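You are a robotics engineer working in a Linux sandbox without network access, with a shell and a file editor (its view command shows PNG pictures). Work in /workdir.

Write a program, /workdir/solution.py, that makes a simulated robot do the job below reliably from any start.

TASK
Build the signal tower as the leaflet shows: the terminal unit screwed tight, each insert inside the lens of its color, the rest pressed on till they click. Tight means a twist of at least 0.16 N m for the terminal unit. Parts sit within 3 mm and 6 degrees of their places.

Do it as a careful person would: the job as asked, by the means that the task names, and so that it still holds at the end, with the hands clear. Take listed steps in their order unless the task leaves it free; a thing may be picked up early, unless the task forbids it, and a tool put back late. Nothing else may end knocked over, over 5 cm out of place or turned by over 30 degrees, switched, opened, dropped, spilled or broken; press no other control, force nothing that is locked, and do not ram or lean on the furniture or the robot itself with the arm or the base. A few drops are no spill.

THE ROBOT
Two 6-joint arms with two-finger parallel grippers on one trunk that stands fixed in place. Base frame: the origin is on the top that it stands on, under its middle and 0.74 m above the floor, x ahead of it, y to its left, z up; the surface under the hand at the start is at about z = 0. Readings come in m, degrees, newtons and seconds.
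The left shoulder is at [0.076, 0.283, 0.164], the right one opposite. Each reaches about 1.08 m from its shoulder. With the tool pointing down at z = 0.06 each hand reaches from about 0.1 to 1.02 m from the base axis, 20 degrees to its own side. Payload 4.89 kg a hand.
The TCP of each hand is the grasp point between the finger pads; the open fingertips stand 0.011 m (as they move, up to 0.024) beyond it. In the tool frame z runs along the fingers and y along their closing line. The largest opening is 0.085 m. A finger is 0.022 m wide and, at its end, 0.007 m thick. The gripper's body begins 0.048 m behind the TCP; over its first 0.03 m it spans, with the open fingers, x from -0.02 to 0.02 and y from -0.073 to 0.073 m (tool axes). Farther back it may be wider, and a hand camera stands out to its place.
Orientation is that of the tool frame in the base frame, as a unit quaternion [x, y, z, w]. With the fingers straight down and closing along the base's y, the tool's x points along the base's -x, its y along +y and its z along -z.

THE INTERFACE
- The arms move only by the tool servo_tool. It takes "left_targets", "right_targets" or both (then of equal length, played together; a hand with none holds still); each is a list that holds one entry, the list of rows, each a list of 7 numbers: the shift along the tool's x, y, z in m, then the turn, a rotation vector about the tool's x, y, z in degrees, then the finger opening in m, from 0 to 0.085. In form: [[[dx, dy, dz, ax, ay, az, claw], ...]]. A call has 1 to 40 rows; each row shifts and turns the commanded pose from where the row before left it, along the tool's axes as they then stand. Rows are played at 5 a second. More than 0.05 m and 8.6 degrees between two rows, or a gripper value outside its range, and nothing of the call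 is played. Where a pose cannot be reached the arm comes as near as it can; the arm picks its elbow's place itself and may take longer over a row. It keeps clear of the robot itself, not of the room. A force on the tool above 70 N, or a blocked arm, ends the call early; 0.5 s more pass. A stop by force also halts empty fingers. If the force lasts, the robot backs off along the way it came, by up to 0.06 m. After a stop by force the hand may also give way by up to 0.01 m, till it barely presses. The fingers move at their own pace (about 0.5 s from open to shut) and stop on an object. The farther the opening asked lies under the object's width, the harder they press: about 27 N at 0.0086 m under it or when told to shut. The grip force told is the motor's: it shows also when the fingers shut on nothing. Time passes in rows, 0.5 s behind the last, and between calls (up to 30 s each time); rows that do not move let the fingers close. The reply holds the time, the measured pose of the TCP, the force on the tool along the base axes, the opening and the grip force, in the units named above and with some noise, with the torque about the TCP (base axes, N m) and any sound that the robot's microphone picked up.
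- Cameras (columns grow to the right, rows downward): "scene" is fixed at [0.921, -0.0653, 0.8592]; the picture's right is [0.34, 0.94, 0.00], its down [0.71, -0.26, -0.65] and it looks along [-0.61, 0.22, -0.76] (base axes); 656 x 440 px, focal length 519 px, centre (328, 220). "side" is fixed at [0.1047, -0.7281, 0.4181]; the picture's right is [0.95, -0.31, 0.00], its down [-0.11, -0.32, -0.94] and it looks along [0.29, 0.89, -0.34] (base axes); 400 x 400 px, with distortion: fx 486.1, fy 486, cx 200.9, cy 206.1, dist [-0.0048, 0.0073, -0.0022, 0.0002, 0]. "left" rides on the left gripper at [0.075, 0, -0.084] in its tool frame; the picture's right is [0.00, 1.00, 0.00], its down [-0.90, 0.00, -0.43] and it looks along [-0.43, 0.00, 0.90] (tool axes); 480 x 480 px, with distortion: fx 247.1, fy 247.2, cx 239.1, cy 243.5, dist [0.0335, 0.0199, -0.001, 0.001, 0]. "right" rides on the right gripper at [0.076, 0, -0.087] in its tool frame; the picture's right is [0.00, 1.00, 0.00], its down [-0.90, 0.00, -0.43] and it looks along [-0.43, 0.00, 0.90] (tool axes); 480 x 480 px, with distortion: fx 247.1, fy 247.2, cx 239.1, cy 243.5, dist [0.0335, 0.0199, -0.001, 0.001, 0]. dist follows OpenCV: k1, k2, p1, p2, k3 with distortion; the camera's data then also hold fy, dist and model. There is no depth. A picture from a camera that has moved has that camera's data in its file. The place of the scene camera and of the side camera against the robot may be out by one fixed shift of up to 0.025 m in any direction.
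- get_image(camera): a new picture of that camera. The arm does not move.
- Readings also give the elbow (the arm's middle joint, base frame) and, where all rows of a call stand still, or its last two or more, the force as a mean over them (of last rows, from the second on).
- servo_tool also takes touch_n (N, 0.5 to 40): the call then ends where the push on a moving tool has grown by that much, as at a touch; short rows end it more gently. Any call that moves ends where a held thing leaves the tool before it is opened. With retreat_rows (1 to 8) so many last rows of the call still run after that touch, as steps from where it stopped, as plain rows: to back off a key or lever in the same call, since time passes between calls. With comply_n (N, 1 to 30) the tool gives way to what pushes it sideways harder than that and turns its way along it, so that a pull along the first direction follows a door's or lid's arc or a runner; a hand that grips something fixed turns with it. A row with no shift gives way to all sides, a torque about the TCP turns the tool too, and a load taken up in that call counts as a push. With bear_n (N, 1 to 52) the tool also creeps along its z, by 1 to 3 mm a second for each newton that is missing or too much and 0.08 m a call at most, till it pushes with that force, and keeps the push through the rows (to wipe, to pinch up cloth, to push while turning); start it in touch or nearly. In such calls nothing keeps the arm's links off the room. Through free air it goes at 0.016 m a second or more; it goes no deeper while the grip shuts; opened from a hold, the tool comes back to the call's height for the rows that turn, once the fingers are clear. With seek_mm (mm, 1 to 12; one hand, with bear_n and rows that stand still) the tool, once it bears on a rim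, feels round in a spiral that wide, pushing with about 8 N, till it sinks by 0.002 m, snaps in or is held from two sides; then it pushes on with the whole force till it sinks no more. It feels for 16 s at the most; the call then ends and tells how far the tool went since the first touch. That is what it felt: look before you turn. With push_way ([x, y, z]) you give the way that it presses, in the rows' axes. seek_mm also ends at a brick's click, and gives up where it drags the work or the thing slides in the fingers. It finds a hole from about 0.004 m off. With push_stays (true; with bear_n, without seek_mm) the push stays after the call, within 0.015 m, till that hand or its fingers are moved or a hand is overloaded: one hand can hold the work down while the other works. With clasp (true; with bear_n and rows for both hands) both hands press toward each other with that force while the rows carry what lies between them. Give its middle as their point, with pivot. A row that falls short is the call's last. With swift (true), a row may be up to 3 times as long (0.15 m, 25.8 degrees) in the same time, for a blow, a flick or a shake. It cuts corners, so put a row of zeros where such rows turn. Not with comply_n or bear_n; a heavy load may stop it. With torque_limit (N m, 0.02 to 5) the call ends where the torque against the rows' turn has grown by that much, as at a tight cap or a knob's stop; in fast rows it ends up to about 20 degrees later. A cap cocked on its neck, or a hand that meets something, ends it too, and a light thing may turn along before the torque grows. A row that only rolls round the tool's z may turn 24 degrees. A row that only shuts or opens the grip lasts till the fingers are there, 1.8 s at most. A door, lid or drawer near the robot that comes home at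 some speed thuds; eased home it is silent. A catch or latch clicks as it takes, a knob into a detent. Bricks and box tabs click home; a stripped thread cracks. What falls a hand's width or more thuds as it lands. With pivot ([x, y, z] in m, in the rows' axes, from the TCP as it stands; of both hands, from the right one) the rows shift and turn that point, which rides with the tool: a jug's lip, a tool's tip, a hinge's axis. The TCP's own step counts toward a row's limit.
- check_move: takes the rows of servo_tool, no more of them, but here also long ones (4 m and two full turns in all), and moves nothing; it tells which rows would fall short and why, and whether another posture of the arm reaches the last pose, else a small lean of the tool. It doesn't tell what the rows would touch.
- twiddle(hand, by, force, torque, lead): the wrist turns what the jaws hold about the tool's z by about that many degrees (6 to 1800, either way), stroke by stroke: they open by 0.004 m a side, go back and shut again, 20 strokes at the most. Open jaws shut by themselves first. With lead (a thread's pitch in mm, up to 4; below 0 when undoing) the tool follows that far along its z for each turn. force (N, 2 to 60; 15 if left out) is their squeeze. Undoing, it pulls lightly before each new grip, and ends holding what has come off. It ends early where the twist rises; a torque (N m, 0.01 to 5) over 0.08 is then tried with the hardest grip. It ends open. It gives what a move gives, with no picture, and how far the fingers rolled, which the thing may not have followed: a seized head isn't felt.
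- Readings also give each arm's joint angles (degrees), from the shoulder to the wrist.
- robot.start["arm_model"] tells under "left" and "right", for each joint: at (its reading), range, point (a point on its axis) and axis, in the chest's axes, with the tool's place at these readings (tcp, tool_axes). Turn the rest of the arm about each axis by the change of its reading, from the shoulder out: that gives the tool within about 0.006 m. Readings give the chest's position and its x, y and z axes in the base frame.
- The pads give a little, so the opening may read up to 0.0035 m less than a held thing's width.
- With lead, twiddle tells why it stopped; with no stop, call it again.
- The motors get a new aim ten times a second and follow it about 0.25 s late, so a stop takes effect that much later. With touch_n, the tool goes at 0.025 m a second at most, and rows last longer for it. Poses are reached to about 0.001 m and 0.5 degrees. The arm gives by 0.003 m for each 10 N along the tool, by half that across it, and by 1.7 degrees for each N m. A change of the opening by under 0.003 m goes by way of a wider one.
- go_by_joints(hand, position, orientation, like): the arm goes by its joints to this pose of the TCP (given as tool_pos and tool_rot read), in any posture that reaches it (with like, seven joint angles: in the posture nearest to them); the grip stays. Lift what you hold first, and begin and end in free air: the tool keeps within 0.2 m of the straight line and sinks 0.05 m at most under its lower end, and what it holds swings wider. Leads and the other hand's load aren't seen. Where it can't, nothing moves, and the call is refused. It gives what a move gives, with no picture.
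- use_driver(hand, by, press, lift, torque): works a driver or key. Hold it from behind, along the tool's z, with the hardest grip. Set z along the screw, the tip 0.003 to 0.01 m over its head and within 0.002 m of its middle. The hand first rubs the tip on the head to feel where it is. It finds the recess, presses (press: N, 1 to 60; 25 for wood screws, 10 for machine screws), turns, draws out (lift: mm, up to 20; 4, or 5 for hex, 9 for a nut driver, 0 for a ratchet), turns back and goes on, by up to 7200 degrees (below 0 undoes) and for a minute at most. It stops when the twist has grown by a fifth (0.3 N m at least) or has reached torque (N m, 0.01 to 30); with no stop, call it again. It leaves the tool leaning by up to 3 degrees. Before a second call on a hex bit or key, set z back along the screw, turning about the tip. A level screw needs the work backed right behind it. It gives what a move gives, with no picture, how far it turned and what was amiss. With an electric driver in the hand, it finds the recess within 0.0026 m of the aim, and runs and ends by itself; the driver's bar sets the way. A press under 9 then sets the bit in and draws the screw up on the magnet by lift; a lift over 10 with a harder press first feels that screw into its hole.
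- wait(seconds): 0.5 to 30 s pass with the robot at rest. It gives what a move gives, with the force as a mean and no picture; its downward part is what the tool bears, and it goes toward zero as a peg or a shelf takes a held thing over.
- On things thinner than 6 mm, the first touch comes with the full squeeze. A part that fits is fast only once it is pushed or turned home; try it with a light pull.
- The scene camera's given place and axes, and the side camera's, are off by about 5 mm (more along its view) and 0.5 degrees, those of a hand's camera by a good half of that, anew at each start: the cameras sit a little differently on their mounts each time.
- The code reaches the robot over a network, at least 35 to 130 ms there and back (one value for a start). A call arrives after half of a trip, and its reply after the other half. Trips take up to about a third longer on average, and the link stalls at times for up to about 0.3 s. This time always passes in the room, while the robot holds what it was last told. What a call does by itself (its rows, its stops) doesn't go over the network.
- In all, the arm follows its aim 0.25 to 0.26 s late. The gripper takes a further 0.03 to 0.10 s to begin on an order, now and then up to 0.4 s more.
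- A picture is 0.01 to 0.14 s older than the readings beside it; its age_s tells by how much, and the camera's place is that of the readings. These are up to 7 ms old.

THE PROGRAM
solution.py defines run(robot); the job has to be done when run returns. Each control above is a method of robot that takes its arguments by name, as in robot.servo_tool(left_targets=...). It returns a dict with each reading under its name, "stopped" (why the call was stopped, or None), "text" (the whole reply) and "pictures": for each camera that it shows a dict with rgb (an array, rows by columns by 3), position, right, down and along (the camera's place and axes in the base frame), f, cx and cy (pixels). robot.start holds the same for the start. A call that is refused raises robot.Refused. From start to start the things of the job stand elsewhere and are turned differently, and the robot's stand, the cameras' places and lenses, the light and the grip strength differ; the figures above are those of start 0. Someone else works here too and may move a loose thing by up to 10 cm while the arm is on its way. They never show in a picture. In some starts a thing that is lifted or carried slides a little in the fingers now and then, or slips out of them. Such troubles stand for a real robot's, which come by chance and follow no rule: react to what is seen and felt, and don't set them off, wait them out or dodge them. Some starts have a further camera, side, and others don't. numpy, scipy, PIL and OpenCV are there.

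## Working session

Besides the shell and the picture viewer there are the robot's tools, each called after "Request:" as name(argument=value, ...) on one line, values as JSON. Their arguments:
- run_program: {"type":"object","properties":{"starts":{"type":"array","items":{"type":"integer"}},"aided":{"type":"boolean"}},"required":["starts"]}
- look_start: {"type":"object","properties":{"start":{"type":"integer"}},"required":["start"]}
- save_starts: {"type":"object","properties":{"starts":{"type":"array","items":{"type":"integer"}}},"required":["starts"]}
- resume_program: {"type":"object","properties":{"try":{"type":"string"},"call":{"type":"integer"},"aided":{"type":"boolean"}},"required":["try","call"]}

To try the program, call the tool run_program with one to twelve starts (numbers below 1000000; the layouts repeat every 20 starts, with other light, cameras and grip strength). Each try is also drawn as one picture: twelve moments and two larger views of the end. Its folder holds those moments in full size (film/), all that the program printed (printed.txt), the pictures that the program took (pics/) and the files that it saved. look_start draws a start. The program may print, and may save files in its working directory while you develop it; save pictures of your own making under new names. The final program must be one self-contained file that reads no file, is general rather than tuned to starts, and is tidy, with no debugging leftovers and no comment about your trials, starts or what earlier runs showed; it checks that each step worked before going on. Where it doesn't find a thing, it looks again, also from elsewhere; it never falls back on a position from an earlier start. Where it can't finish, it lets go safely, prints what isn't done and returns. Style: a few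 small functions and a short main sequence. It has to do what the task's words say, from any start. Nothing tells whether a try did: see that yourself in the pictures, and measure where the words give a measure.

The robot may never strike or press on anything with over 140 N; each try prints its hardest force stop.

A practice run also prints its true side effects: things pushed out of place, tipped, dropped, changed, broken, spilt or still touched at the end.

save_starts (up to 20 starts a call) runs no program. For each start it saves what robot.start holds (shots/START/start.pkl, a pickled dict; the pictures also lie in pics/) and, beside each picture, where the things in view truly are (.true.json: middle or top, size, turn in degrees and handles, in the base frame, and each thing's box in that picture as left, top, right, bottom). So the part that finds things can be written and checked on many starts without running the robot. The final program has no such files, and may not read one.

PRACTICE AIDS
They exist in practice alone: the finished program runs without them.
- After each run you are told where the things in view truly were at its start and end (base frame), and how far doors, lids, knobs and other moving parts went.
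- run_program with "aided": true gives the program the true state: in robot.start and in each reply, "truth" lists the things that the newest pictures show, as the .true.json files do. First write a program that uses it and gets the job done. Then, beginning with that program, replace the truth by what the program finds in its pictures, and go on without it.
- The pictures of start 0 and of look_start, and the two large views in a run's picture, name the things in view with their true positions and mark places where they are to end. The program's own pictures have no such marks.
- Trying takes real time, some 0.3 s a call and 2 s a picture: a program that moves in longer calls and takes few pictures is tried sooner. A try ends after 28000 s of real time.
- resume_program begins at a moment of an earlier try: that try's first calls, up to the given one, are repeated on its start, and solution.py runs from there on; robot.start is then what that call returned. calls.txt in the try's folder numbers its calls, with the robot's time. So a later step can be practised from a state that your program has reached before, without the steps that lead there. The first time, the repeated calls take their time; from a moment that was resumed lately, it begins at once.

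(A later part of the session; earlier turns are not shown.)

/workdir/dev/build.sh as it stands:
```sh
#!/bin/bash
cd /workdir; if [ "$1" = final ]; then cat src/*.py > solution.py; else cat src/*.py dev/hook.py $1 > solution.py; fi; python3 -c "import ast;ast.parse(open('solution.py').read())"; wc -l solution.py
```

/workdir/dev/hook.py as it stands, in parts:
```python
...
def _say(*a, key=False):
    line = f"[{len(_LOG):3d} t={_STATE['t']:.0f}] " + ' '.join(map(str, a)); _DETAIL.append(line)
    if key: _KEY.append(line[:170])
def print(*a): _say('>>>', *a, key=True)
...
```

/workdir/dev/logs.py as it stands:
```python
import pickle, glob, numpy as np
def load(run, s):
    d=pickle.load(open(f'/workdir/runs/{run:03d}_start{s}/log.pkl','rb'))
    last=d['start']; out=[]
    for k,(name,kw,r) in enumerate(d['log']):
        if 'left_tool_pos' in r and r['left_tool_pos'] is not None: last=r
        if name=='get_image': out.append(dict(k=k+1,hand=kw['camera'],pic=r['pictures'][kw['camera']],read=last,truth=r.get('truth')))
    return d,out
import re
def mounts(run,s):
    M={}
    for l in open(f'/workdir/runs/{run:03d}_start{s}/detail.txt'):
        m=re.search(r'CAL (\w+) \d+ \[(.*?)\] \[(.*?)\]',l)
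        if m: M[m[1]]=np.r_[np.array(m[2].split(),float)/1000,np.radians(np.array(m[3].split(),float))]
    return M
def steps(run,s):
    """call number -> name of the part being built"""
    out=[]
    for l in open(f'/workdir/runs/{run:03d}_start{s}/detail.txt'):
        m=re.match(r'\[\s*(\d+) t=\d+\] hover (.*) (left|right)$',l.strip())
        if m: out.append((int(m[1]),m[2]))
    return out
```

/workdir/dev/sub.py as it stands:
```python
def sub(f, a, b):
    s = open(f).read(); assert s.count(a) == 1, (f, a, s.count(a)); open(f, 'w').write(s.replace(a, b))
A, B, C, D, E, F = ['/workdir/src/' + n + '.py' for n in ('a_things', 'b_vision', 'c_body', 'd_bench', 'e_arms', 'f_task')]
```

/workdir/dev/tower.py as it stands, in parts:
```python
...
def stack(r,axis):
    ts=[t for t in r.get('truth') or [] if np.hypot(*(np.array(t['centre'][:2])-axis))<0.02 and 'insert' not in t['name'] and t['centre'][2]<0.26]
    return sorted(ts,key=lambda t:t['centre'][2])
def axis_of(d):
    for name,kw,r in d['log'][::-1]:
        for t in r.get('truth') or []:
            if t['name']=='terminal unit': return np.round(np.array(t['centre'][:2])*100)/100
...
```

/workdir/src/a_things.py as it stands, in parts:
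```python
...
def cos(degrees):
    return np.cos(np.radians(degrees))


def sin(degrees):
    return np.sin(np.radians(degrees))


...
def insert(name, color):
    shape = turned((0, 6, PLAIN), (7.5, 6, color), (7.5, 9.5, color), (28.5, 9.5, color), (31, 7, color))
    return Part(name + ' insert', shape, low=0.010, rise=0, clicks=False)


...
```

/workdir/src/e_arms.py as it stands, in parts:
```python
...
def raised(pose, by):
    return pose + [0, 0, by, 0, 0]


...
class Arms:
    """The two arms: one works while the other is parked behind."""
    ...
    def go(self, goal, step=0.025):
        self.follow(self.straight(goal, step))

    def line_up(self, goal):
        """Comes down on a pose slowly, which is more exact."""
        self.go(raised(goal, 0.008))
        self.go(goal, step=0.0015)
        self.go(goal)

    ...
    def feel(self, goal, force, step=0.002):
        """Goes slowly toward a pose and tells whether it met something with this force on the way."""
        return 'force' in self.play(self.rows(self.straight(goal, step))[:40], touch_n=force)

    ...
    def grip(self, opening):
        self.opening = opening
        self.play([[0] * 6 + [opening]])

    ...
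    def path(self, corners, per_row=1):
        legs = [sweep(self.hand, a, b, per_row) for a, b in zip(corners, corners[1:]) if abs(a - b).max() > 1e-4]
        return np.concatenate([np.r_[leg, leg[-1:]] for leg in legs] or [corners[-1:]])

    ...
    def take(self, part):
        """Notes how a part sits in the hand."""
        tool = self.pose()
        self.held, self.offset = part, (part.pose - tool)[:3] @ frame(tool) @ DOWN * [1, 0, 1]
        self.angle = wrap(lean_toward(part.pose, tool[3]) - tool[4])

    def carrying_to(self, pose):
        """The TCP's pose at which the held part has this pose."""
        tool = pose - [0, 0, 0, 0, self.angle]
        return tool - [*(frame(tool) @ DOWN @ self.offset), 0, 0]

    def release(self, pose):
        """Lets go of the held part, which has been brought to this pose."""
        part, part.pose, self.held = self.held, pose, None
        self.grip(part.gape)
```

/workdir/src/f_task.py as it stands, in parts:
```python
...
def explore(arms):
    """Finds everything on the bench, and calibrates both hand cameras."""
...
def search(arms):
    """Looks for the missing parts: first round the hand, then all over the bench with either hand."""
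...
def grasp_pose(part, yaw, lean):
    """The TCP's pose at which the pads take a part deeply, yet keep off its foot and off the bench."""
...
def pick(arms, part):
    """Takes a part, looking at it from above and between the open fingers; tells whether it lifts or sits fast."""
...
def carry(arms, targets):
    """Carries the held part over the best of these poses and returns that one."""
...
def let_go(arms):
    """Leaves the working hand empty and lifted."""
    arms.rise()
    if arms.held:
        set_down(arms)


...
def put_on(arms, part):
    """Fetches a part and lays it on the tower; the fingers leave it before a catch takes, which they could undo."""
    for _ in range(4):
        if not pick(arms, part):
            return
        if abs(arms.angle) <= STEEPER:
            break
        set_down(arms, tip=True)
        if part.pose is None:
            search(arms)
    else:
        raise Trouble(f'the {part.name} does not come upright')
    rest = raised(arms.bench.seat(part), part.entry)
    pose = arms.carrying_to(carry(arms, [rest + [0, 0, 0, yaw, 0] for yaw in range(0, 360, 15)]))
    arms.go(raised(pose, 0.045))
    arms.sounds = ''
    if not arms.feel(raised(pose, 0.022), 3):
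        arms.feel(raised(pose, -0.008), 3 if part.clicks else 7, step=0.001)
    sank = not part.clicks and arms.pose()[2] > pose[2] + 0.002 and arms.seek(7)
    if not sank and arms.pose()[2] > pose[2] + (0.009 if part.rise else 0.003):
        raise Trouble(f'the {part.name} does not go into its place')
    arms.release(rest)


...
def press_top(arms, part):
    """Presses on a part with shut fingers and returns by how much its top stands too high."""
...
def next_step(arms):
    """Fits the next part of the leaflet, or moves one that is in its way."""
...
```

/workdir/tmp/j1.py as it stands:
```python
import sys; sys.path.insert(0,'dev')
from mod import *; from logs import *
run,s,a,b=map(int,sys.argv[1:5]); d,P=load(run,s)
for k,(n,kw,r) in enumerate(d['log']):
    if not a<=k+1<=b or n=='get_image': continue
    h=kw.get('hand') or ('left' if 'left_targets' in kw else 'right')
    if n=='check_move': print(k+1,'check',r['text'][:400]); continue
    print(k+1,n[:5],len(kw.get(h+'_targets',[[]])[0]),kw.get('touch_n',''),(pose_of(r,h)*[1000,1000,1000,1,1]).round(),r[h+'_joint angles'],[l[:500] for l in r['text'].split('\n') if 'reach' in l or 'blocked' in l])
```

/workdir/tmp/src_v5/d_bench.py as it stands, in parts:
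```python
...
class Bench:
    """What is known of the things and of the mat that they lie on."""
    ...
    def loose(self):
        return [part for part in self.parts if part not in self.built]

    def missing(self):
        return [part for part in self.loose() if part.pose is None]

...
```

```bash
cd /workdir && cat > tmp/k8.py <<'E'
import sys; sys.path.insert(0,'dev')
from logs import *; from tower import axis_of; import collections
S=collections.defaultdict(list)
for f in sorted(glob.glob('/workdir/runs/0*_start*')):
    run=int(f.split('/')[-1][:3]); s=int(f.split('start')[-1])
    if run not in map(int,sys.argv[1:]): continue
    try: d,P=load(run,s)
    except Exception as e: continue
    a=axis_of(d); last={}
    if a is None: continue
    for k,(n,kw,r) in enumerate(d['log']):
        if n in('check_move','get_image'): continue
        T=[t for t in r.get('truth') or [] if np.hypot(*(np.array(t['centre'][:2])-a))<0.012]
        mods=[t for t in T if t['name']!='led insert']; top=len(mods)
        h=kw.get('hand') or ('left' if 'left_targets' in kw else 'right')
        rows=np.array(kw.get(h+'_targets',[[[0]*7]])[0])
        kind=('layon' if kw.get('touch_n')==3 and r['stopped'] else 'press' if kw.get('touch_n')==20 else 'release' if len(rows)==1 and not rows[0,:6].any() and rows[0,6]>0.07 and r[h+'_tool_pos'][2]>0.09 and np.hypot(*(np.array(r[h+'_tool_pos'][:2])-a))<0.02 else 'ins7' if kw.get('touch_n')==7 else 'other')
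        for t in T:
            if t['name']=='led insert':
                for lvl in (0.082,0.126,0.170):
                    if abs(t['centre'][2]-lvl)<0.002:
                        if lvl in last and last[lvl][0]>k-4: S[kind,top,lvl].append(abs((t['yaw']-last[lvl][1]+180)%360-180))
                        last[lvl]=k,t['yaw']
for key in sorted(S):
    x=np.array(S[key])
    if len(x)>8: print(key,len(x),'>=2: %d'%(x>=2).sum(),'>=4: %d'%(x>=4).sum(),'max',x.max())
E
python3 tmp/k8.py 22 23 24 25 26 28 29; echo; python3 tmp/k8.py 30
```

```text
('ins7', 1, 0.082) 53 >=2: 0 >=4: 0 max 1.0
('ins7', 2, 0.082) 104 >=2: 0 >=4: 0 max 1.0
('ins7', 2, 0.126) 52 >=2: 0 >=4: 0 max 1.0
('ins7', 3, 0.082) 100 >=2: 0 >=4: 0 max 0.0
('ins7', 3, 0.126) 100 >=2: 0 >=4: 0 max 1.0
('ins7', 3, 0.17) 50 >=2: 0 >=4: 0 max 1.0
('layon', 2, 0.082) 53 >=2: 0 >=4: 0 max 0.0
('layon', 3, 0.082) 51 >=2: 0 >=4: 0 max 0.0
('layon', 3, 0.126) 51 >=2: 1 >=4: 1 max 4.0
('layon', 4, 0.082) 54 >=2: 0 >=4: 0 max 0.0
('layon', 4, 0.126) 54 >=2: 1 >=4: 0 max 2.0
('layon', 4, 0.17) 54 >=2: 14 >=4: 2 max 7.0
('layon', 5, 0.082) 65 >=2: 0 >=4: 0 max 0.0
('layon', 5, 0.126) 64 >=2: 0 >=4: 0 max 0.0
('layon', 5, 0.17) 65 >=2: 0 >=4: 0 max 0.0
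('layon', 6, 0.082) 40 >=2: 0 >=4: 0 max 0.0
('layon', 6, 0.126) 39 >=2: 0 >=4: 0 max 0.0
('layon', 6, 0.17) 40 >=2: 0 >=4: 0 max 0.0
('other', 1, 0.082) 976 >=2: 0 >=4: 0 max 1.0
('other', 2, 0.082) 2042 >=2: 0 >=4: 0 max 1.0
('other', 2, 0.126) 865 >=2: 1 >=4: 0 max 2.0
('other', 3, 0.082) 2340 >=2: 0 >=4: 0 max 1.0
('other', 3, 0.126) 2204 >=2: 0 >=4: 0 max 1.0
('other', 3, 0.17) 944 >=2: 0 >=4: 0 max 1.0
('other', 4, 0.082) 1358 >=2: 0 >=4: 0 max 1.0
('other', 4, 0.126) 1343 >=2: 0 >=4: 0 max 0.0
('other', 4, 0.17) 1358 >=2: 0 >=4: 0 max 1.0
('other', 5, 0.082) 1465 >=2: 0 >=4: 0 max 0.0
('other', 5, 0.126) 1448 >=2: 0 >=4: 0 max 0.0
('other', 5, 0.17) 1465 >=2: 1 >=4: 0 max 2.0
('other', 6, 0.082) 598 >=2: 0 >=4: 0 max 0.0
('other', 6, 0.126) 587 >=2: 0 >=4: 0 max 1.0
('other', 6, 0.17) 598 >=2: 0 >=4: 0 max 1.0
('press', 2, 0.082) 57 >=2: 0 >=4: 0 max 0.0
('press', 3, 0.082) 54 >=2: 0 >=4: 0 max 0.0
('press', 3, 0.126) 54 >=2: 0 >=4: 0 max 1.0
('press', 4, 0.082) 56 >=2: 0 >=4: 0 max 0.0
('press', 4, 0.126) 56 >=2: 0 >=4: 0 max 0.0
('press', 4, 0.17) 56 >=2: 0 >=4: 0 max 1.0
('press', 5, 0.082) 53 >=2: 0 >=4: 0 max 0.0
('press', 5, 0.126) 52 >=2: 0 >=4: 0 max 0.0
('press', 5, 0.17) 53 >=2: 0 >=4: 0 max 0.0
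('press', 6, 0.082) 56 >=2: 0 >=4: 0 max 0.0
('press', 6, 0.126) 55 >=2: 0 >=4: 0 max 0.0
('press', 6, 0.17) 56 >=2: 0 >=4: 0 max 0.0
('release', 2, 0.082) 52 >=2: 0 >=4: 0 max 0.0
('release', 3, 0.082) 50 >=2: 0 >=4: 0 max 0.0
('release', 3, 0.126) 50 >=2: 0 >=4: 0 max 1.0
('release', 4, 0.082) 51 >=2: 0 >=4: 0 max 0.0
('release', 4, 0.126) 51 >=2: 0 >=4: 0 max 0.0
('release', 4, 0.17) 51 >=2: 0 >=4: 0 max 0.0
('release', 5, 0.082) 50 >=2: 0 >=4: 0 max 0.0
('release', 5, 0.126) 49 >=2: 0 >=4: 0 max 0.0
('release', 5, 0.17) 50 >=2: 0 >=4: 0 max 1.0
('release', 6, 0.082) 55 >=2: 0 >=4: 0 max 0.0
('release', 6, 0.126) 54 >=2: 0 >=4: 0 max 0.0
('release', 6, 0.17) 55 >=2: 0 >=4: 0 max 0.0

('ins7', 2, 0.082) 12 >=2: 0 >=4: 0 max 0.0
('ins7', 3, 0.082) 12 >=2: 0 >=4: 0 max 0.0
('ins7', 3, 0.126) 12 >=2: 0 >=4: 0 max 0.0
('layon', 4, 0.082) 117 >=2: 0 >=4: 0 max 0.0
('layon', 4, 0.126) 117 >=2: 3 >=4: 0 max 3.0
('layon', 4, 0.17) 117 >=2: 24 >=4: 2 max 5.0
('other', 1, 0.082) 95 >=2: 0 >=4: 0 max 1.0
('other', 2, 0.082) 214 >=2: 0 >=4: 0 max 0.0
('other', 2, 0.126) 92 >=2: 0 >=4: 0 max 0.0
('other', 3, 0.082) 215 >=2: 0 >=4: 0 max 0.0
('other', 3, 0.126) 215 >=2: 0 >=4: 0 max 0.0
('other', 3, 0.17) 93 >=2: 0 >=4: 0 max 0.0
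('other', 4, 0.082) 242 >=2: 0 >=4: 0 max 0.0
('other', 4, 0.126) 242 >=2: 0 >=4: 0 max 0.0
('other', 4, 0.17) 242 >=2: 1 >=4: 0 max 2.0
```

```bash
cd /workdir && cat > dev/exp10.py <<'E'

def _experiment(robot):
    bench = Bench(); arms = Arms(robot, bench); explore(arms)
    rng = np.random.default_rng(int(_time.time()*1000) % 100000)
    for n in range(30):
        try:
            if len(bench.built) == 6:
                part = bench.loose()[0]
                if bench.missing(): search(arms)
                pick(arms, part); break
            next_step(arms)
        except Trouble as t: _say(t); let_go(arms)
    seat = bench.seat(part)
    pose = arms.carrying_to(carry(arms, [seat + [0, 0, 0, yaw, 0] for yaw in range(0, 360, 15)]))
    arms.go(raised(pose, 0.045)); arms.go(raised(pose, 0.024), step=0.004)
    def state():
        ins = [t for t in _STATE['truth'] if t['name'] == 'led insert' and t['centre'][2] > 0.16][0]
        lens = [t for t in _STATE['truth'] if t['name'] == 'lens module' and t['centre'][2] > 0.16][0]
        return ins['yaw'], ins['tilt'], np.round((lens['centre'] - seat[:3]) * 1000, 1), lens['tilt']
    out = []
    for n in range(45):
        a, r, h = rng.uniform(0, 360), rng.uniform(0, 0.0015), rng.choice([0.0095, 0.008, 0.0065, 0.005])
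        s0 = state()
        p = arms.pose() + [*(seat[:3] - np.array(seat[:3] + s0[2] / 1000)), 0, 0] + [r * cos(a), r * sin(a), 0, 0, 0]
        p[3:] = pose[3:]
        touched = arms.feel(raised(p, h), 3, step=0.001); s1 = state()
        held, arms.held = arms.held, None
        arms.grip(part.gape); s2 = state()
        arms.go(raised(pose, s2[2][2] / 1000)); arms.grip(0.0); arms.held = held; s3 = state()
        arms.go(raised(pose, 0.024), step=0.003); s4 = state()
        out.append((h, touched, s0, s1, s2, s3, s4))
        if s4[1] > 8 or s4[2][2] < 15: break
    _pickle.dump(out, open('exp.pkl', 'wb'))
    _say(len(out), key=True)
E
dev/build.sh dev/exp10.py
```

```text
1245 solution.py
```

Request:
run_program(starts=[105,114,116,117,119,127], aided=true)

```text
start 105: the program ran to its end; ended at 899 s after 463 calls; force stops 0; side effects: st lens red is still touched; picture: runs/031_start105/film.png
truly, at the start (base frame, m): led insert middle [0.229, 0.103, 0.016], turned 45.0 degrees; led insert middle [0.191, 0.339, 0.016], turned -136.0 degrees; led insert middle [0.224, 0.419, 0.016], turned 34.0 degrees; terminal unit middle [0.154, 0.215, 0.022], turned -113.0 degrees; lens module middle [0.356, -0.31, 0.026], turned -148.0 degrees; lens module middle [0.057, -0.097, 0.026], turned 153.0 degrees; lens module middle [0.284, -0.146, 0.026], turned -70.0 degrees; buzzer middle [0.111, 0.032, 0.019], turned 76.0 degrees; top cap middle [0.136, -0.31, 0.01], turned -107.0 degrees; leaflet middle [0.539, 0.169, 0.133], turned -81.0 degrees; lamp stand middle [0.28, 0.29, 0.006], turned -90.0 degrees
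truly, at the end (base frame, m): led insert middle [0.21, -0.001, 0.082], turned 45.0 degrees; led insert middle [0.209, 0.001, 0.126], turned -153.0 degrees; led insert middle [0.21, 0.001, 0.17], turned -36.0 degrees; terminal unit middle [0.21, 0.0, 0.052], turned -97.0 degrees; lens module middle [0.21, 0.0, 0.092], turned -87.0 degrees; lens module middle [0.21, 0.001, 0.136], turned 151.0 degrees; lens module middle [0.21, 0.001, 0.205], turned -71.0 degrees; buzzer middle [0.111, 0.032, 0.019], turned 76.0 degrees; top cap middle [0.136, -0.31, 0.01], turned -107.0 degrees; lamp stand middle [0.28, 0.29, 0.006], turned -90.0 degrees; leaflet middle [0.539, 0.169, 0.133], turned -81.0 degrees
[463 t=899] 45
[463 t=899] cpu 63.8

start 114: the program ran to its end; ended at 521 s after 260 calls; force stops 0; side effects: st lens red is still touched; picture: runs/031_start114/film.png
truly, at the start (base frame, m): led insert middle [0.212, -0.027, 0.016], turned 50.0 degrees; led insert middle [0.32, 0.212, 0.016], turned 94.0 degrees; led insert middle [0.482, 0.264, 0.016], turned -19.0 degrees; terminal unit middle [0.397, 0.154, 0.022], turned 145.0 degrees; lens module middle [0.276, -0.361, 0.026], turned 49.0 degrees; lens module middle [0.406, -0.089, 0.026], turned 175.0 degrees; lens module middle [0.399, -0.32, 0.026], turned 36.0 degrees; buzzer middle [0.227, 0.154, 0.019], turned -79.0 degrees; top cap middle [0.241, -0.242, 0.01], turned -116.0 degrees; leaflet middle [0.645, 0.233, 0.133], turned -86.0 degrees
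truly, at the end (base frame, m): led insert middle [0.31, 0.05, 0.126], turned 60.0 degrees; led insert middle [0.31, 0.049, 0.17], turned -49.0 degrees; terminal unit middle [0.31, 0.05, 0.052], turned 137.0 degrees; lens module middle [0.31, 0.05, 0.092], turned 83.0 degrees; lens module middle [0.31, 0.05, 0.136], turned 174.0 degrees; lens module middle [0.311, 0.049, 0.191], turned 54.0 degrees; buzzer middle [0.227, 0.154, 0.019], turned -79.0 degrees; top cap middle [0.241, -0.242, 0.01], turned -116.0 degrees; lamp stand middle [0.38, 0.34, 0.006], turned -90.0 degrees; leaflet middle [0.645, 0.233, 0.133], turned -86.0 degrees
[260 t=521] 1
[260 t=521] cpu 72.3

start 116: the program ran to its end; ended at 892 s after 462 calls; force stops 0; side effects: st lens red is still touched; picture: runs/031_start116/film.png
truly, at the start (base frame, m): led insert middle [0.35, -0.153, 0.016], turned -143.0 degrees; led insert middle [0.277, 0.017, 0.016], turned 143.0 degrees; led insert middle [0.34, 0.323, 0.016], turned -60.0 degrees; terminal unit middle [0.264, 0.327, 0.022], turned 39.0 degrees; lens module middle [0.269, -0.532, 0.026], turned 134.0 degrees; lens module middle [0.209, -0.257, 0.026], turned -176.0 degrees; lens module middle [0.4, -0.269, 0.026], turned 168.0 degrees; buzzer middle [0.212, 0.195, 0.019], turned 69.0 degrees; top cap middle [0.224, -0.371, 0.01], turned -176.0 degrees; leaflet middle [0.516, 0.162, 0.133], turned -89.0 degrees; lamp stand middle [0.33, 0.19, 0.006], turned -90.0 degrees
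truly, at the end (base frame, m): led insert middle [0.26, -0.1, 0.082], turned -127.0 degrees; led insert middle [0.26, -0.1, 0.126], turned 130.0 degrees; led insert middle [0.26, -0.1, 0.17], turned -116.0 degrees; terminal unit middle [0.26, -0.1, 0.052], turned 13.0 degrees; lens module middle [0.26, -0.1, 0.092], turned -121.0 degrees; lens module middle [0.26, -0.1, 0.136], turned -161.0 degrees; lens module middle [0.259, -0.099, 0.202], turned 176.0 degrees; buzzer middle [0.212, 0.195, 0.019], turned 69.0 degrees; top cap middle [0.224, -0.371, 0.01], turned -176.0 degrees; lamp stand middle [0.33, 0.19, 0.006], turned -90.0 degrees; leaflet middle [0.516, 0.162, 0.133], turned -89.0 degrees
[462 t=892] 45
[462 t=892] cpu 67.8

start 117: the program ran to its end; ended at 825 s after 439 calls; force stops 0; side effects: st lens red is still touched; picture: runs/031_start117/film.png
truly, at the start (base frame, m): led insert middle [0.317, 0.262, 0.016], turned 77.0 degrees; led insert middle [0.228, 0.255, 0.016], turned -42.0 degrees; led insert middle [0.476, 0.147, 0.016], turned -68.0 degrees; terminal unit middle [0.473, 0.293, 0.022], turned -175.0 degrees; lens module middle [0.267, -0.165, 0.026], turned -28.0 degrees; lens module middle [0.441, -0.08, 0.026], turned 68.0 degrees; lens module middle [0.156, -0.008, 0.026], turned -93.0 degrees; buzzer middle [0.408, 0.041, 0.019], turned 58.0 degrees; top cap middle [0.509, -0.213, 0.01], turned -81.0 degrees; leaflet middle [0.652, 0.291, 0.133], turned -94.0 degrees; lamp stand middle [0.38, 0.34, 0.006], turned -90.0 degrees
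truly, at the end (base frame, m): led insert middle [0.31, 0.05, 0.082], turned 63.0 degrees; led insert middle [0.31, 0.05, 0.126], turned -55.0 degrees; led insert middle [0.31, 0.05, 0.17], turned -62.0 degrees; terminal unit middle [0.31, 0.05, 0.052], turned -172.0 degrees; lens module middle [0.31, 0.05, 0.092], turned -12.0 degrees; lens module middle [0.31, 0.05, 0.136], turned 84.0 degrees; lens module middle [0.309, 0.05, 0.194], turned -101.0 degrees; buzzer middle [0.408, 0.041, 0.019], turned 58.0 degrees; top cap middle [0.509, -0.213, 0.01], turned -81.0 degrees; lamp stand middle [0.38, 0.34, 0.006], turned -90.0 degrees; leaflet middle [0.652, 0.291, 0.133], turned -94.0 degrees
[439 t=825] 40
[439 t=825] cpu 61.6

start 119: the program ran to its end; ended at 874 s after 463 calls; force stops 0; side effects: st lens red is still touched; picture: runs/031_start119/film.png
truly, at the start (base frame, m): led insert middle [0.409, 0.064, 0.016], turned 73.0 degrees; led insert middle [0.256, 0.302, 0.016], turned 131.0 degrees; led insert middle [0.467, 0.252, 0.016], turned 23.0 degrees; terminal unit middle [0.385, -0.055, 0.022], turned 161.0 degrees; lens module middle [0.294, -0.091, 0.026], turned -40.0 degrees; lens module middle [0.332, 0.169, 0.026], turned 156.0 degrees; lens module middle [0.15, -0.31, 0.026], turned 119.0 degrees; buzzer middle [0.174, 0.219, 0.019], turned 20.0 degrees; top cap middle [0.37, -0.223, 0.01], turned 87.0 degrees; leaflet middle [0.67, 0.189, 0.133], turned -94.0 degrees; lamp stand middle [0.38, 0.34, 0.006], turned -90.0 degrees
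truly, at the end (base frame, m): led insert middle [0.31, 0.049, 0.082], turned 74.0 degrees; led insert middle [0.31, 0.05, 0.126], turned 116.0 degrees; led insert middle [0.31, 0.05, 0.17], turned 36.0 degrees; terminal unit middle [0.31, 0.05, 0.052], turned -152.0 degrees; lens module middle [0.31, 0.05, 0.092], turned -25.0 degrees; lens module middle [0.31, 0.05, 0.136], turned 154.0 degrees; lens module middle [0.31, 0.05, 0.205], turned 170.0 degrees; buzzer middle [0.174, 0.219, 0.019], turned 20.0 degrees; top cap middle [0.37, -0.223, 0.01], turned 87.0 degrees; lamp stand middle [0.38, 0.34, 0.006], turned -90.0 degrees; leaflet middle [0.67, 0.189, 0.133], turned -94.0 degrees
[463 t=874] 45
[463 t=874] cpu 58.9

start 127: the program ran to its end; ended at 915 s after 466 calls; force stops 0; side effects: st lens red is still touched; picture: runs/031_start127/film.png
truly, at the start (base frame, m): led insert middle [0.264, 0.149, 0.016], turned 69.0 degrees; led insert middle [0.179, 0.335, 0.016], turned 35.0 degrees; led insert middle [0.31, 0.181, 0.016], turned 137.0 degrees; terminal unit middle [0.437, 0.007, 0.022], turned 88.0 degrees; lens module middle [0.358, -0.147, 0.026], turned -42.0 degrees; lens module middle [0.164, -0.026, 0.026], turned 62.0 degrees; lens module middle [0.277, -0.311, 0.026], turned 37.0 degrees; buzzer middle [0.466, 0.133, 0.019], turned -106.0 degrees; top cap middle [0.461, -0.073, 0.01], turned -114.0 degrees; leaflet middle [0.66, 0.309, 0.133], turned -93.0 degrees; lamp stand middle [0.38, 0.34, 0.006], turned -90.0 degrees
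truly, at the end (base frame, m): led insert middle [0.31, 0.049, 0.082], turned 54.0 degrees; led insert middle [0.309, 0.05, 0.126], turned -22.0 degrees; led insert middle [0.309, 0.05, 0.17], turned 116.0 degrees; terminal unit middle [0.31, 0.05, 0.052], turned 120.0 degrees; lens module middle [0.31, 0.05, 0.092], turned -12.0 degrees; lens module middle [0.309, 0.05, 0.136], turned 78.0 degrees; lens module middle [0.308, 0.05, 0.203], turned 71.0 degrees; buzzer middle [0.466, 0.133, 0.019], turned -106.0 degrees; top cap middle [0.461, -0.073, 0.01], turned -114.0 degrees; lamp stand middle [0.38, 0.34, 0.006], turned -90.0 degrees; leaflet middle [0.66, 0.309, 0.133], turned -93.0 degrees
[466 t=915] 45
[466 t=915] cpu 59.7
```

```bash
cd /workdir && python3 - <<'E'
import pickle,glob,numpy as np,collections
S=collections.defaultdict(list)
for f in sorted(glob.glob('runs/031_*/exp.pkl')):
    for h,touched,*s in pickle.load(open(f,'rb')):
        dy=[abs((b[0]-a[0]+180)%360-180) for a,b in zip(s,s[1:])]
        S[h].append(dy+[touched,s[1][2][2],s[2][2][2],s[2][3],np.hypot(*s[2][2][:2]),np.hypot(*s[1][2][:2]),max(x[1] for x in s)])
for h in sorted(S):
    x=np.array(S[h],float)
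    print(h,len(x),'hops>=2 descent/release/grip/lift',(x[:,:4]>=2).sum(0),'max',x[:,:4].max(0),'touched',x[:,4].sum(),'z before',np.percentile(x[:,5],[0,50,100]),'z after',collections.Counter(x[:,6].round().tolist()),'tilt after',x[:,7].max(),'off after',x[:,8].max().round(1),'off before',x[:,9].max().round(1),'ins',x[:,10].max())
print(pickle.load(open('runs/031_start114/exp.pkl','rb')))
print(pickle.load(open('runs/031_start117/exp.pkl','rb'))[-2:])
E
```

```text
0.005 48 hops>=2 descent/release/grip/lift [8 1 1 0] max [5. 2. 4. 0.] touched 31.0 z before [4.5 5.5 7.5] z after Counter({6.0: 41, 4.0: 5, 8.0: 2}) tilt after 4.0 off after 2.2 off before 3.1 ins 7.0
0.0065 62 hops>=2 descent/release/grip/lift [8 0 8 0] max [3. 1. 4. 0.] touched 4.0 z before [5.5 7.5 8.5] z after Counter({8.0: 31, 6.0: 18, 4.0: 13}) tilt after 7.0 off after 3.7 off before 3.0 ins 1.0
0.008 56 hops>=2 descent/release/grip/lift [4 0 3 0] max [4. 1. 3. 0.] touched 2.0 z before [6.5 7.5 9.5] z after Counter({8.0: 30, 4.0: 16, 6.0: 10}) tilt after 4.0 off after 2.3 off before 2.5 ins 1.0
0.0095 55 hops>=2 descent/release/grip/lift [0 0 3 0] max [0. 1. 3. 0.] touched 0.0 z before [ 8.5  9.5 11.5] z after Counter({8.0: 27, 6.0: 16, 4.0: 12}) tilt after 6.0 off after 1.9 off before 2.7 ins 1.0
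[(np.float64(0.008), False, (-50.0, 0, array([ 0.8, -0.8, 24.5]), 0), (-50.0, 0, array([0.8, 0.2, 7.5]), 0), (-50.0, 0, array([0.8, 0.2, 7.5]), 1), (-49.0, 0, array([0.8, 0.2, 6.5]), 1), (-49.0, 0, array([ 0.8, -0.8, 11.5]), 3))]
[(np.float64(0.0095), False, (-59.0, 0, array([ 0.7,  0.2, 22.5]), 1), (-59.0, 0, array([ 0.7, -0.8,  9.5]), 1), (-59.0, 0, array([ 0.7, -0.8,  7.5]), 2), (-59.0, 0, array([-0.3,  0.2,  6.5]), 2), (-59.0, 0, array([-0.3,  1.2, 24.5]), 2)), (np.float64(0.0065), False, (-59.0, 0, array([-0.3,  1.2, 24.5]), 2), (-61.0, 1, array([ 0.7, -1.8,  7.5]), 2), (-61.0, 1, array([ 0.7, -1.8,  7.5]), 3), (-62.0, 0, array([ 0.7, -0.8,  6.5]), 2), (-62.0, 0, array([-1.3,  0.2, 14.5]), 1))]
```

```bash
cd /workdir && cat > tmp/k9.py <<'E'
import sys; sys.path.insert(0,'dev')
from logs import *; from tower import axis_of,stack; import collections
Z=[.052,.092,.136,.180,.217,.238]; S=collections.defaultdict(list)
for f in sorted(glob.glob('/workdir/runs/0*_start*')):
    run=int(f.split('/')[-1][:3]); s=int(f.split('start')[-1])
    if run not in map(int,sys.argv[1:]): continue
    try: d,P=load(run,s)
    except Exception as e: continue
    a=axis_of(d); L=d['log']
    for k,(n,kw,r) in enumerate(L):
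        if kw.get('touch_n')==20:
            b,e=stack(L[k-1][2],a),stack(L[k+1][2],a)
            if len(b)<2 or len(b)!=len(e): print(run,s,k+1,'odd'); continue
            lv=len(b)-1; z0=round((b[-1]['centre'][2]-Z[lv])*1000); z1=round((e[-1]['centre'][2]-Z[lv])*1000)
            off=np.hypot(*(np.array(b[-1]['centre'][:2])-b[-2]['centre'][:2]))*1000
            ins=[[t['yaw'] for t in x['truth'] if t['name']=='led insert' and abs(t['centre'][2]-Z[lv]+0.01)<0.004 and np.hypot(*(np.array(t['centre'][:2])-a))<0.01] for x in (L[k-1][2],L[k+1][2])]
            hop=abs((ins[0][0]-ins[1][0]+180)%360-180) if ins[0] and ins[1] else 0
            S[min(lv,4) if lv!=5 else 5,z0].append((z1,r.get('heard'),round(off,1),b[-1]['tilt'],max(t['tilt'] for t in e),hop))
            if z0>2 and (z1>1 or r.get('heard')!='snap' or max(t['tilt'] for t in e)>1 or hop>1): print(run,s,k+1,lv,z0,S[lv,z0][-1])
for key in sorted(S): x=S[key]; print(key,len(x),'ok',sum(v[0]<=1 for v in x),'max off',max(v[2] for v in x),'max tilt',max(v[3] for v in x))
E
python3 tmp/k9.py 22 23 24 25 26 28 29
```

```text
22 11 503 odd
22 11 537 odd
22 16 140 1 29 (0, 'snap', np.float64(1.0), 0, 2, 0.0)
22 16 380 odd
22 16 422 odd
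22 16 449 odd
22 16 476 odd
22 16 540 odd
22 16 612 odd
22 3 389 odd
24 1 186 1 4 (0, 'snap', np.float64(2.0), 4, 2, 0.0)
25 18 306 odd
25 18 355 odd
25 18 407 odd
(1, 0) 5 ok 5 max off 1.0 max tilt 2
(1, 4) 6 ok 6 max off 2.2 max tilt 4
(1, 5) 9 ok 9 max off 1.0 max tilt 2
(1, 6) 12 ok 12 max off 1.4 max tilt 2
(1, 7) 20 ok 20 max off 1.0 max tilt 2
(1, 29) 5 ok 5 max off 1.4 max tilt 1
(2, 0) 3 ok 3 max off 0.0 max tilt 0
(2, 1) 2 ok 2 max off 1.4 max tilt 4
(2, 5) 26 ok 26 max off 1.4 max tilt 2
(2, 6) 12 ok 12 max off 1.0 max tilt 1
(2, 7) 8 ok 8 max off 1.0 max tilt 1
(2, 29) 2 ok 2 max off 1.4 max tilt 0
(2, 31) 1 ok 1 max off 1.4 max tilt 0
(3, 0) 7 ok 7 max off 1.0 max tilt 0
(3, 4) 4 ok 4 max off 1.4 max tilt 2
(3, 5) 35 ok 35 max off 1.4 max tilt 1
(3, 6) 6 ok 6 max off 1.0 max tilt 1
(3, 26) 1 ok 1 max off 1.0 max tilt 0
(3, 30) 3 ok 3 max off 1.4 max tilt 1
(4, 0) 22 ok 22 max off 1.0 max tilt 1
(4, 1) 28 ok 28 max off 1.4 max tilt 1
(4, 26) 1 ok 1 max off 0.0 max tilt 1
(4, 30) 2 ok 2 max off 1.4 max tilt 1
(5, -2) 1 ok 1 max off 1.0 max tilt 180
(5, 0) 2 ok 2 max off 0.0 max tilt 0
(5, 1) 3 ok 3 max off 1.0 max tilt 1
(5, 2) 41 ok 41 max off 1.0 max tilt 0
```

```bash
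cd /workdir && sed -i 's/if z0>2 and (z1>1/if z0>20 or z0>2 and (z1>1/' tmp/k9.py && python3 tmp/k9.py 28 29 | grep -v '^(' | head; python3 dev/tower.py 22 16 | awk '$1>=128 && $1<=143'; python3 tmp/j1.py 22 16 132 141 | cut -c1-100
```

```text
136 servo {} (0,0,52|0) (2,-4,165|0) 
137 servo {} (0,0,52|0) (1,2,131|0) 
138 servo {} (0,0,52|0) (-1,-1,120|0) 
139 servo {} (0,0,52|0) (0,1,121|0) 
140 servo {'touch_n': 20} (0,0,52|0) (0,1,92|2) snap
133 servo 1  [ 271. -535.   37.  -60.  -15.] [-61.9, -15.0, 0.0, 150.0, 119.9, 90.5, -2.3] []
134 servo 3  [ 272. -531.  111.  -60.  -15.] [-61.3, -25.6, 0.0, 142.3, 101.5, 90.3, -1.7] []
135 check every row is in reach
136 servo 16  [ 264. -102.  177.   45.  -15.] [37.8, -5.3, 0.0, 117.9, 97.5, 91.9, -6.9] []
137 servo 2  [263. -96. 143.  45. -15.] [38.6, -2.4, 0.0, 120.9, 103.4, 91.7, -6.1] []
138 servo 7  [261. -99. 132.  45. -15.] [38.4, -2.1, 0.0, 122.3, 105.3, 91.8, -6.3] []
139 servo 1  [262. -97. 132.  45. -15.] [38.5, -1.8, 0.0, 122.0, 105.1, 91.8, -6.2] []
140 servo 18 20 [263. -97. 104.  45. -16.] [38.4, 1.0, 0.0, 124.0, 109.4, 91.7, -6.3] []
141 servo 1  [263. -97. 104.  45. -16.] [38.4, 1.0, 0.0, 124.0, 109.4, 91.7, -6.3] []
```

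```bash
cd /workdir && python3 - <<'E'
import sys; sys.path.insert(0,'dev')
from sub import *
sub(F,'''    """Fetches a part and lays it on the tower; the fingers leave it before a catch takes, which they could undo."""
''','''    """Fetches a part and lays it on the tower; the fingers leave it before a catch takes, which they could undo.

    A lens is let go just over the spigot: rubbing on that, it would shake the loose insert.
    """
''')
sub(F,'''        arms.feel(raised(pose, -0.008), 3 if part.clicks else 7, step=0.001)
''','''        arms.feel(raised(pose, 0.0055 if 'lens' in part.name else -0.008), 3 if part.clicks else 7, step=0.001)
''')
E
cat > dev/exp11.py <<'E'

def _experiment(robot):
    bench = Bench(); arms = Arms(robot, bench); explore(arms)
    rng = np.random.default_rng(int(_time.time()*1000) % 100000)
    LEVEL = 6
    for n in range(30):
        try:
            if len(bench.built) == LEVEL:
                part = bench.loose()[0]
                if bench.missing(): search(arms)
                pick(arms, part); break
            next_step(arms)
        except Trouble as t: _say(t); let_go(arms)
    seat = bench.seat(part)
    pose = arms.carrying_to(carry(arms, [seat + [0, 0, 0, yaw, 0] for yaw in range(0, 360, 15)]))
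    def state():
        ins = [t for t in _STATE['truth'] if t['name'] == 'led insert' and abs(t['centre'][2] - seat[2] + 0.01) < 0.02 and np.hypot(*(t['centre'][:2] - seat[:2])) < 0.02]
        ins = ins[0] if ins else dict(yaw=0, tilt=-1)
        lens = min([t for t in _STATE['truth'] if t['name'] == 'lens module'], key=lambda t: np.linalg.norm(t['centre'] - seat[:3] - [0, 0, 0.01]))
        return ins['yaw'], ins['tilt'], np.round((lens['centre'] - seat[:3]) * 1000, 1), lens['tilt']
    out = []
    arms.go(raised(pose, 0.045)); arms.go(raised(pose, 0.024), step=0.004)
    for n in range(25):
        a, r = rng.uniform(0, 360), rng.uniform(0, 0.0025)
        s0 = state()
        p = arms.pose() - [*(s0[2] / 1000), 0, 0] + [r * cos(a), r * sin(a), 0, 0, 0]
        p[3:] = pose[3:]
        arms.feel(raised(p, 0.0095), 3, step=0.001); s1 = state()
        arms.sounds = ''
        arms.release(raised(seat, 0.004)); s2 = state()
        over = press_top(arms, part); s3 = state(); snds = arms.sounds
        out.append((s0, s1, s2, s3, over, snds))
        _pickle.dump(out, open('exp.pkl', 'wb'))
        if s3[1] > 8: break
        g = grasp_pose(part, pose[3], 0) + [*(s3[2][:2] / 1000), 0, 0, 0]
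        arms.line_up(g); arms.grip(0.0); arms.take(part)
        arms.go(raised(arms.pose(), 0.024), step=0.003)
        lower = [t for t in _STATE['truth'] if t['name'] == 'lens module' and np.hypot(*(t['centre'][:2] - seat[:2])) < 0.02]
        if sum(t['centre'][2] > seat[2] - 0.03 for t in lower) != 1 or state()[2][2] < 15 or state()[3] > 5: _say('pull failed', key=True); break
    _say(len(out), key=True)
E
dev/build.sh dev/exp11.py
```

```text
1254 solution.py
```

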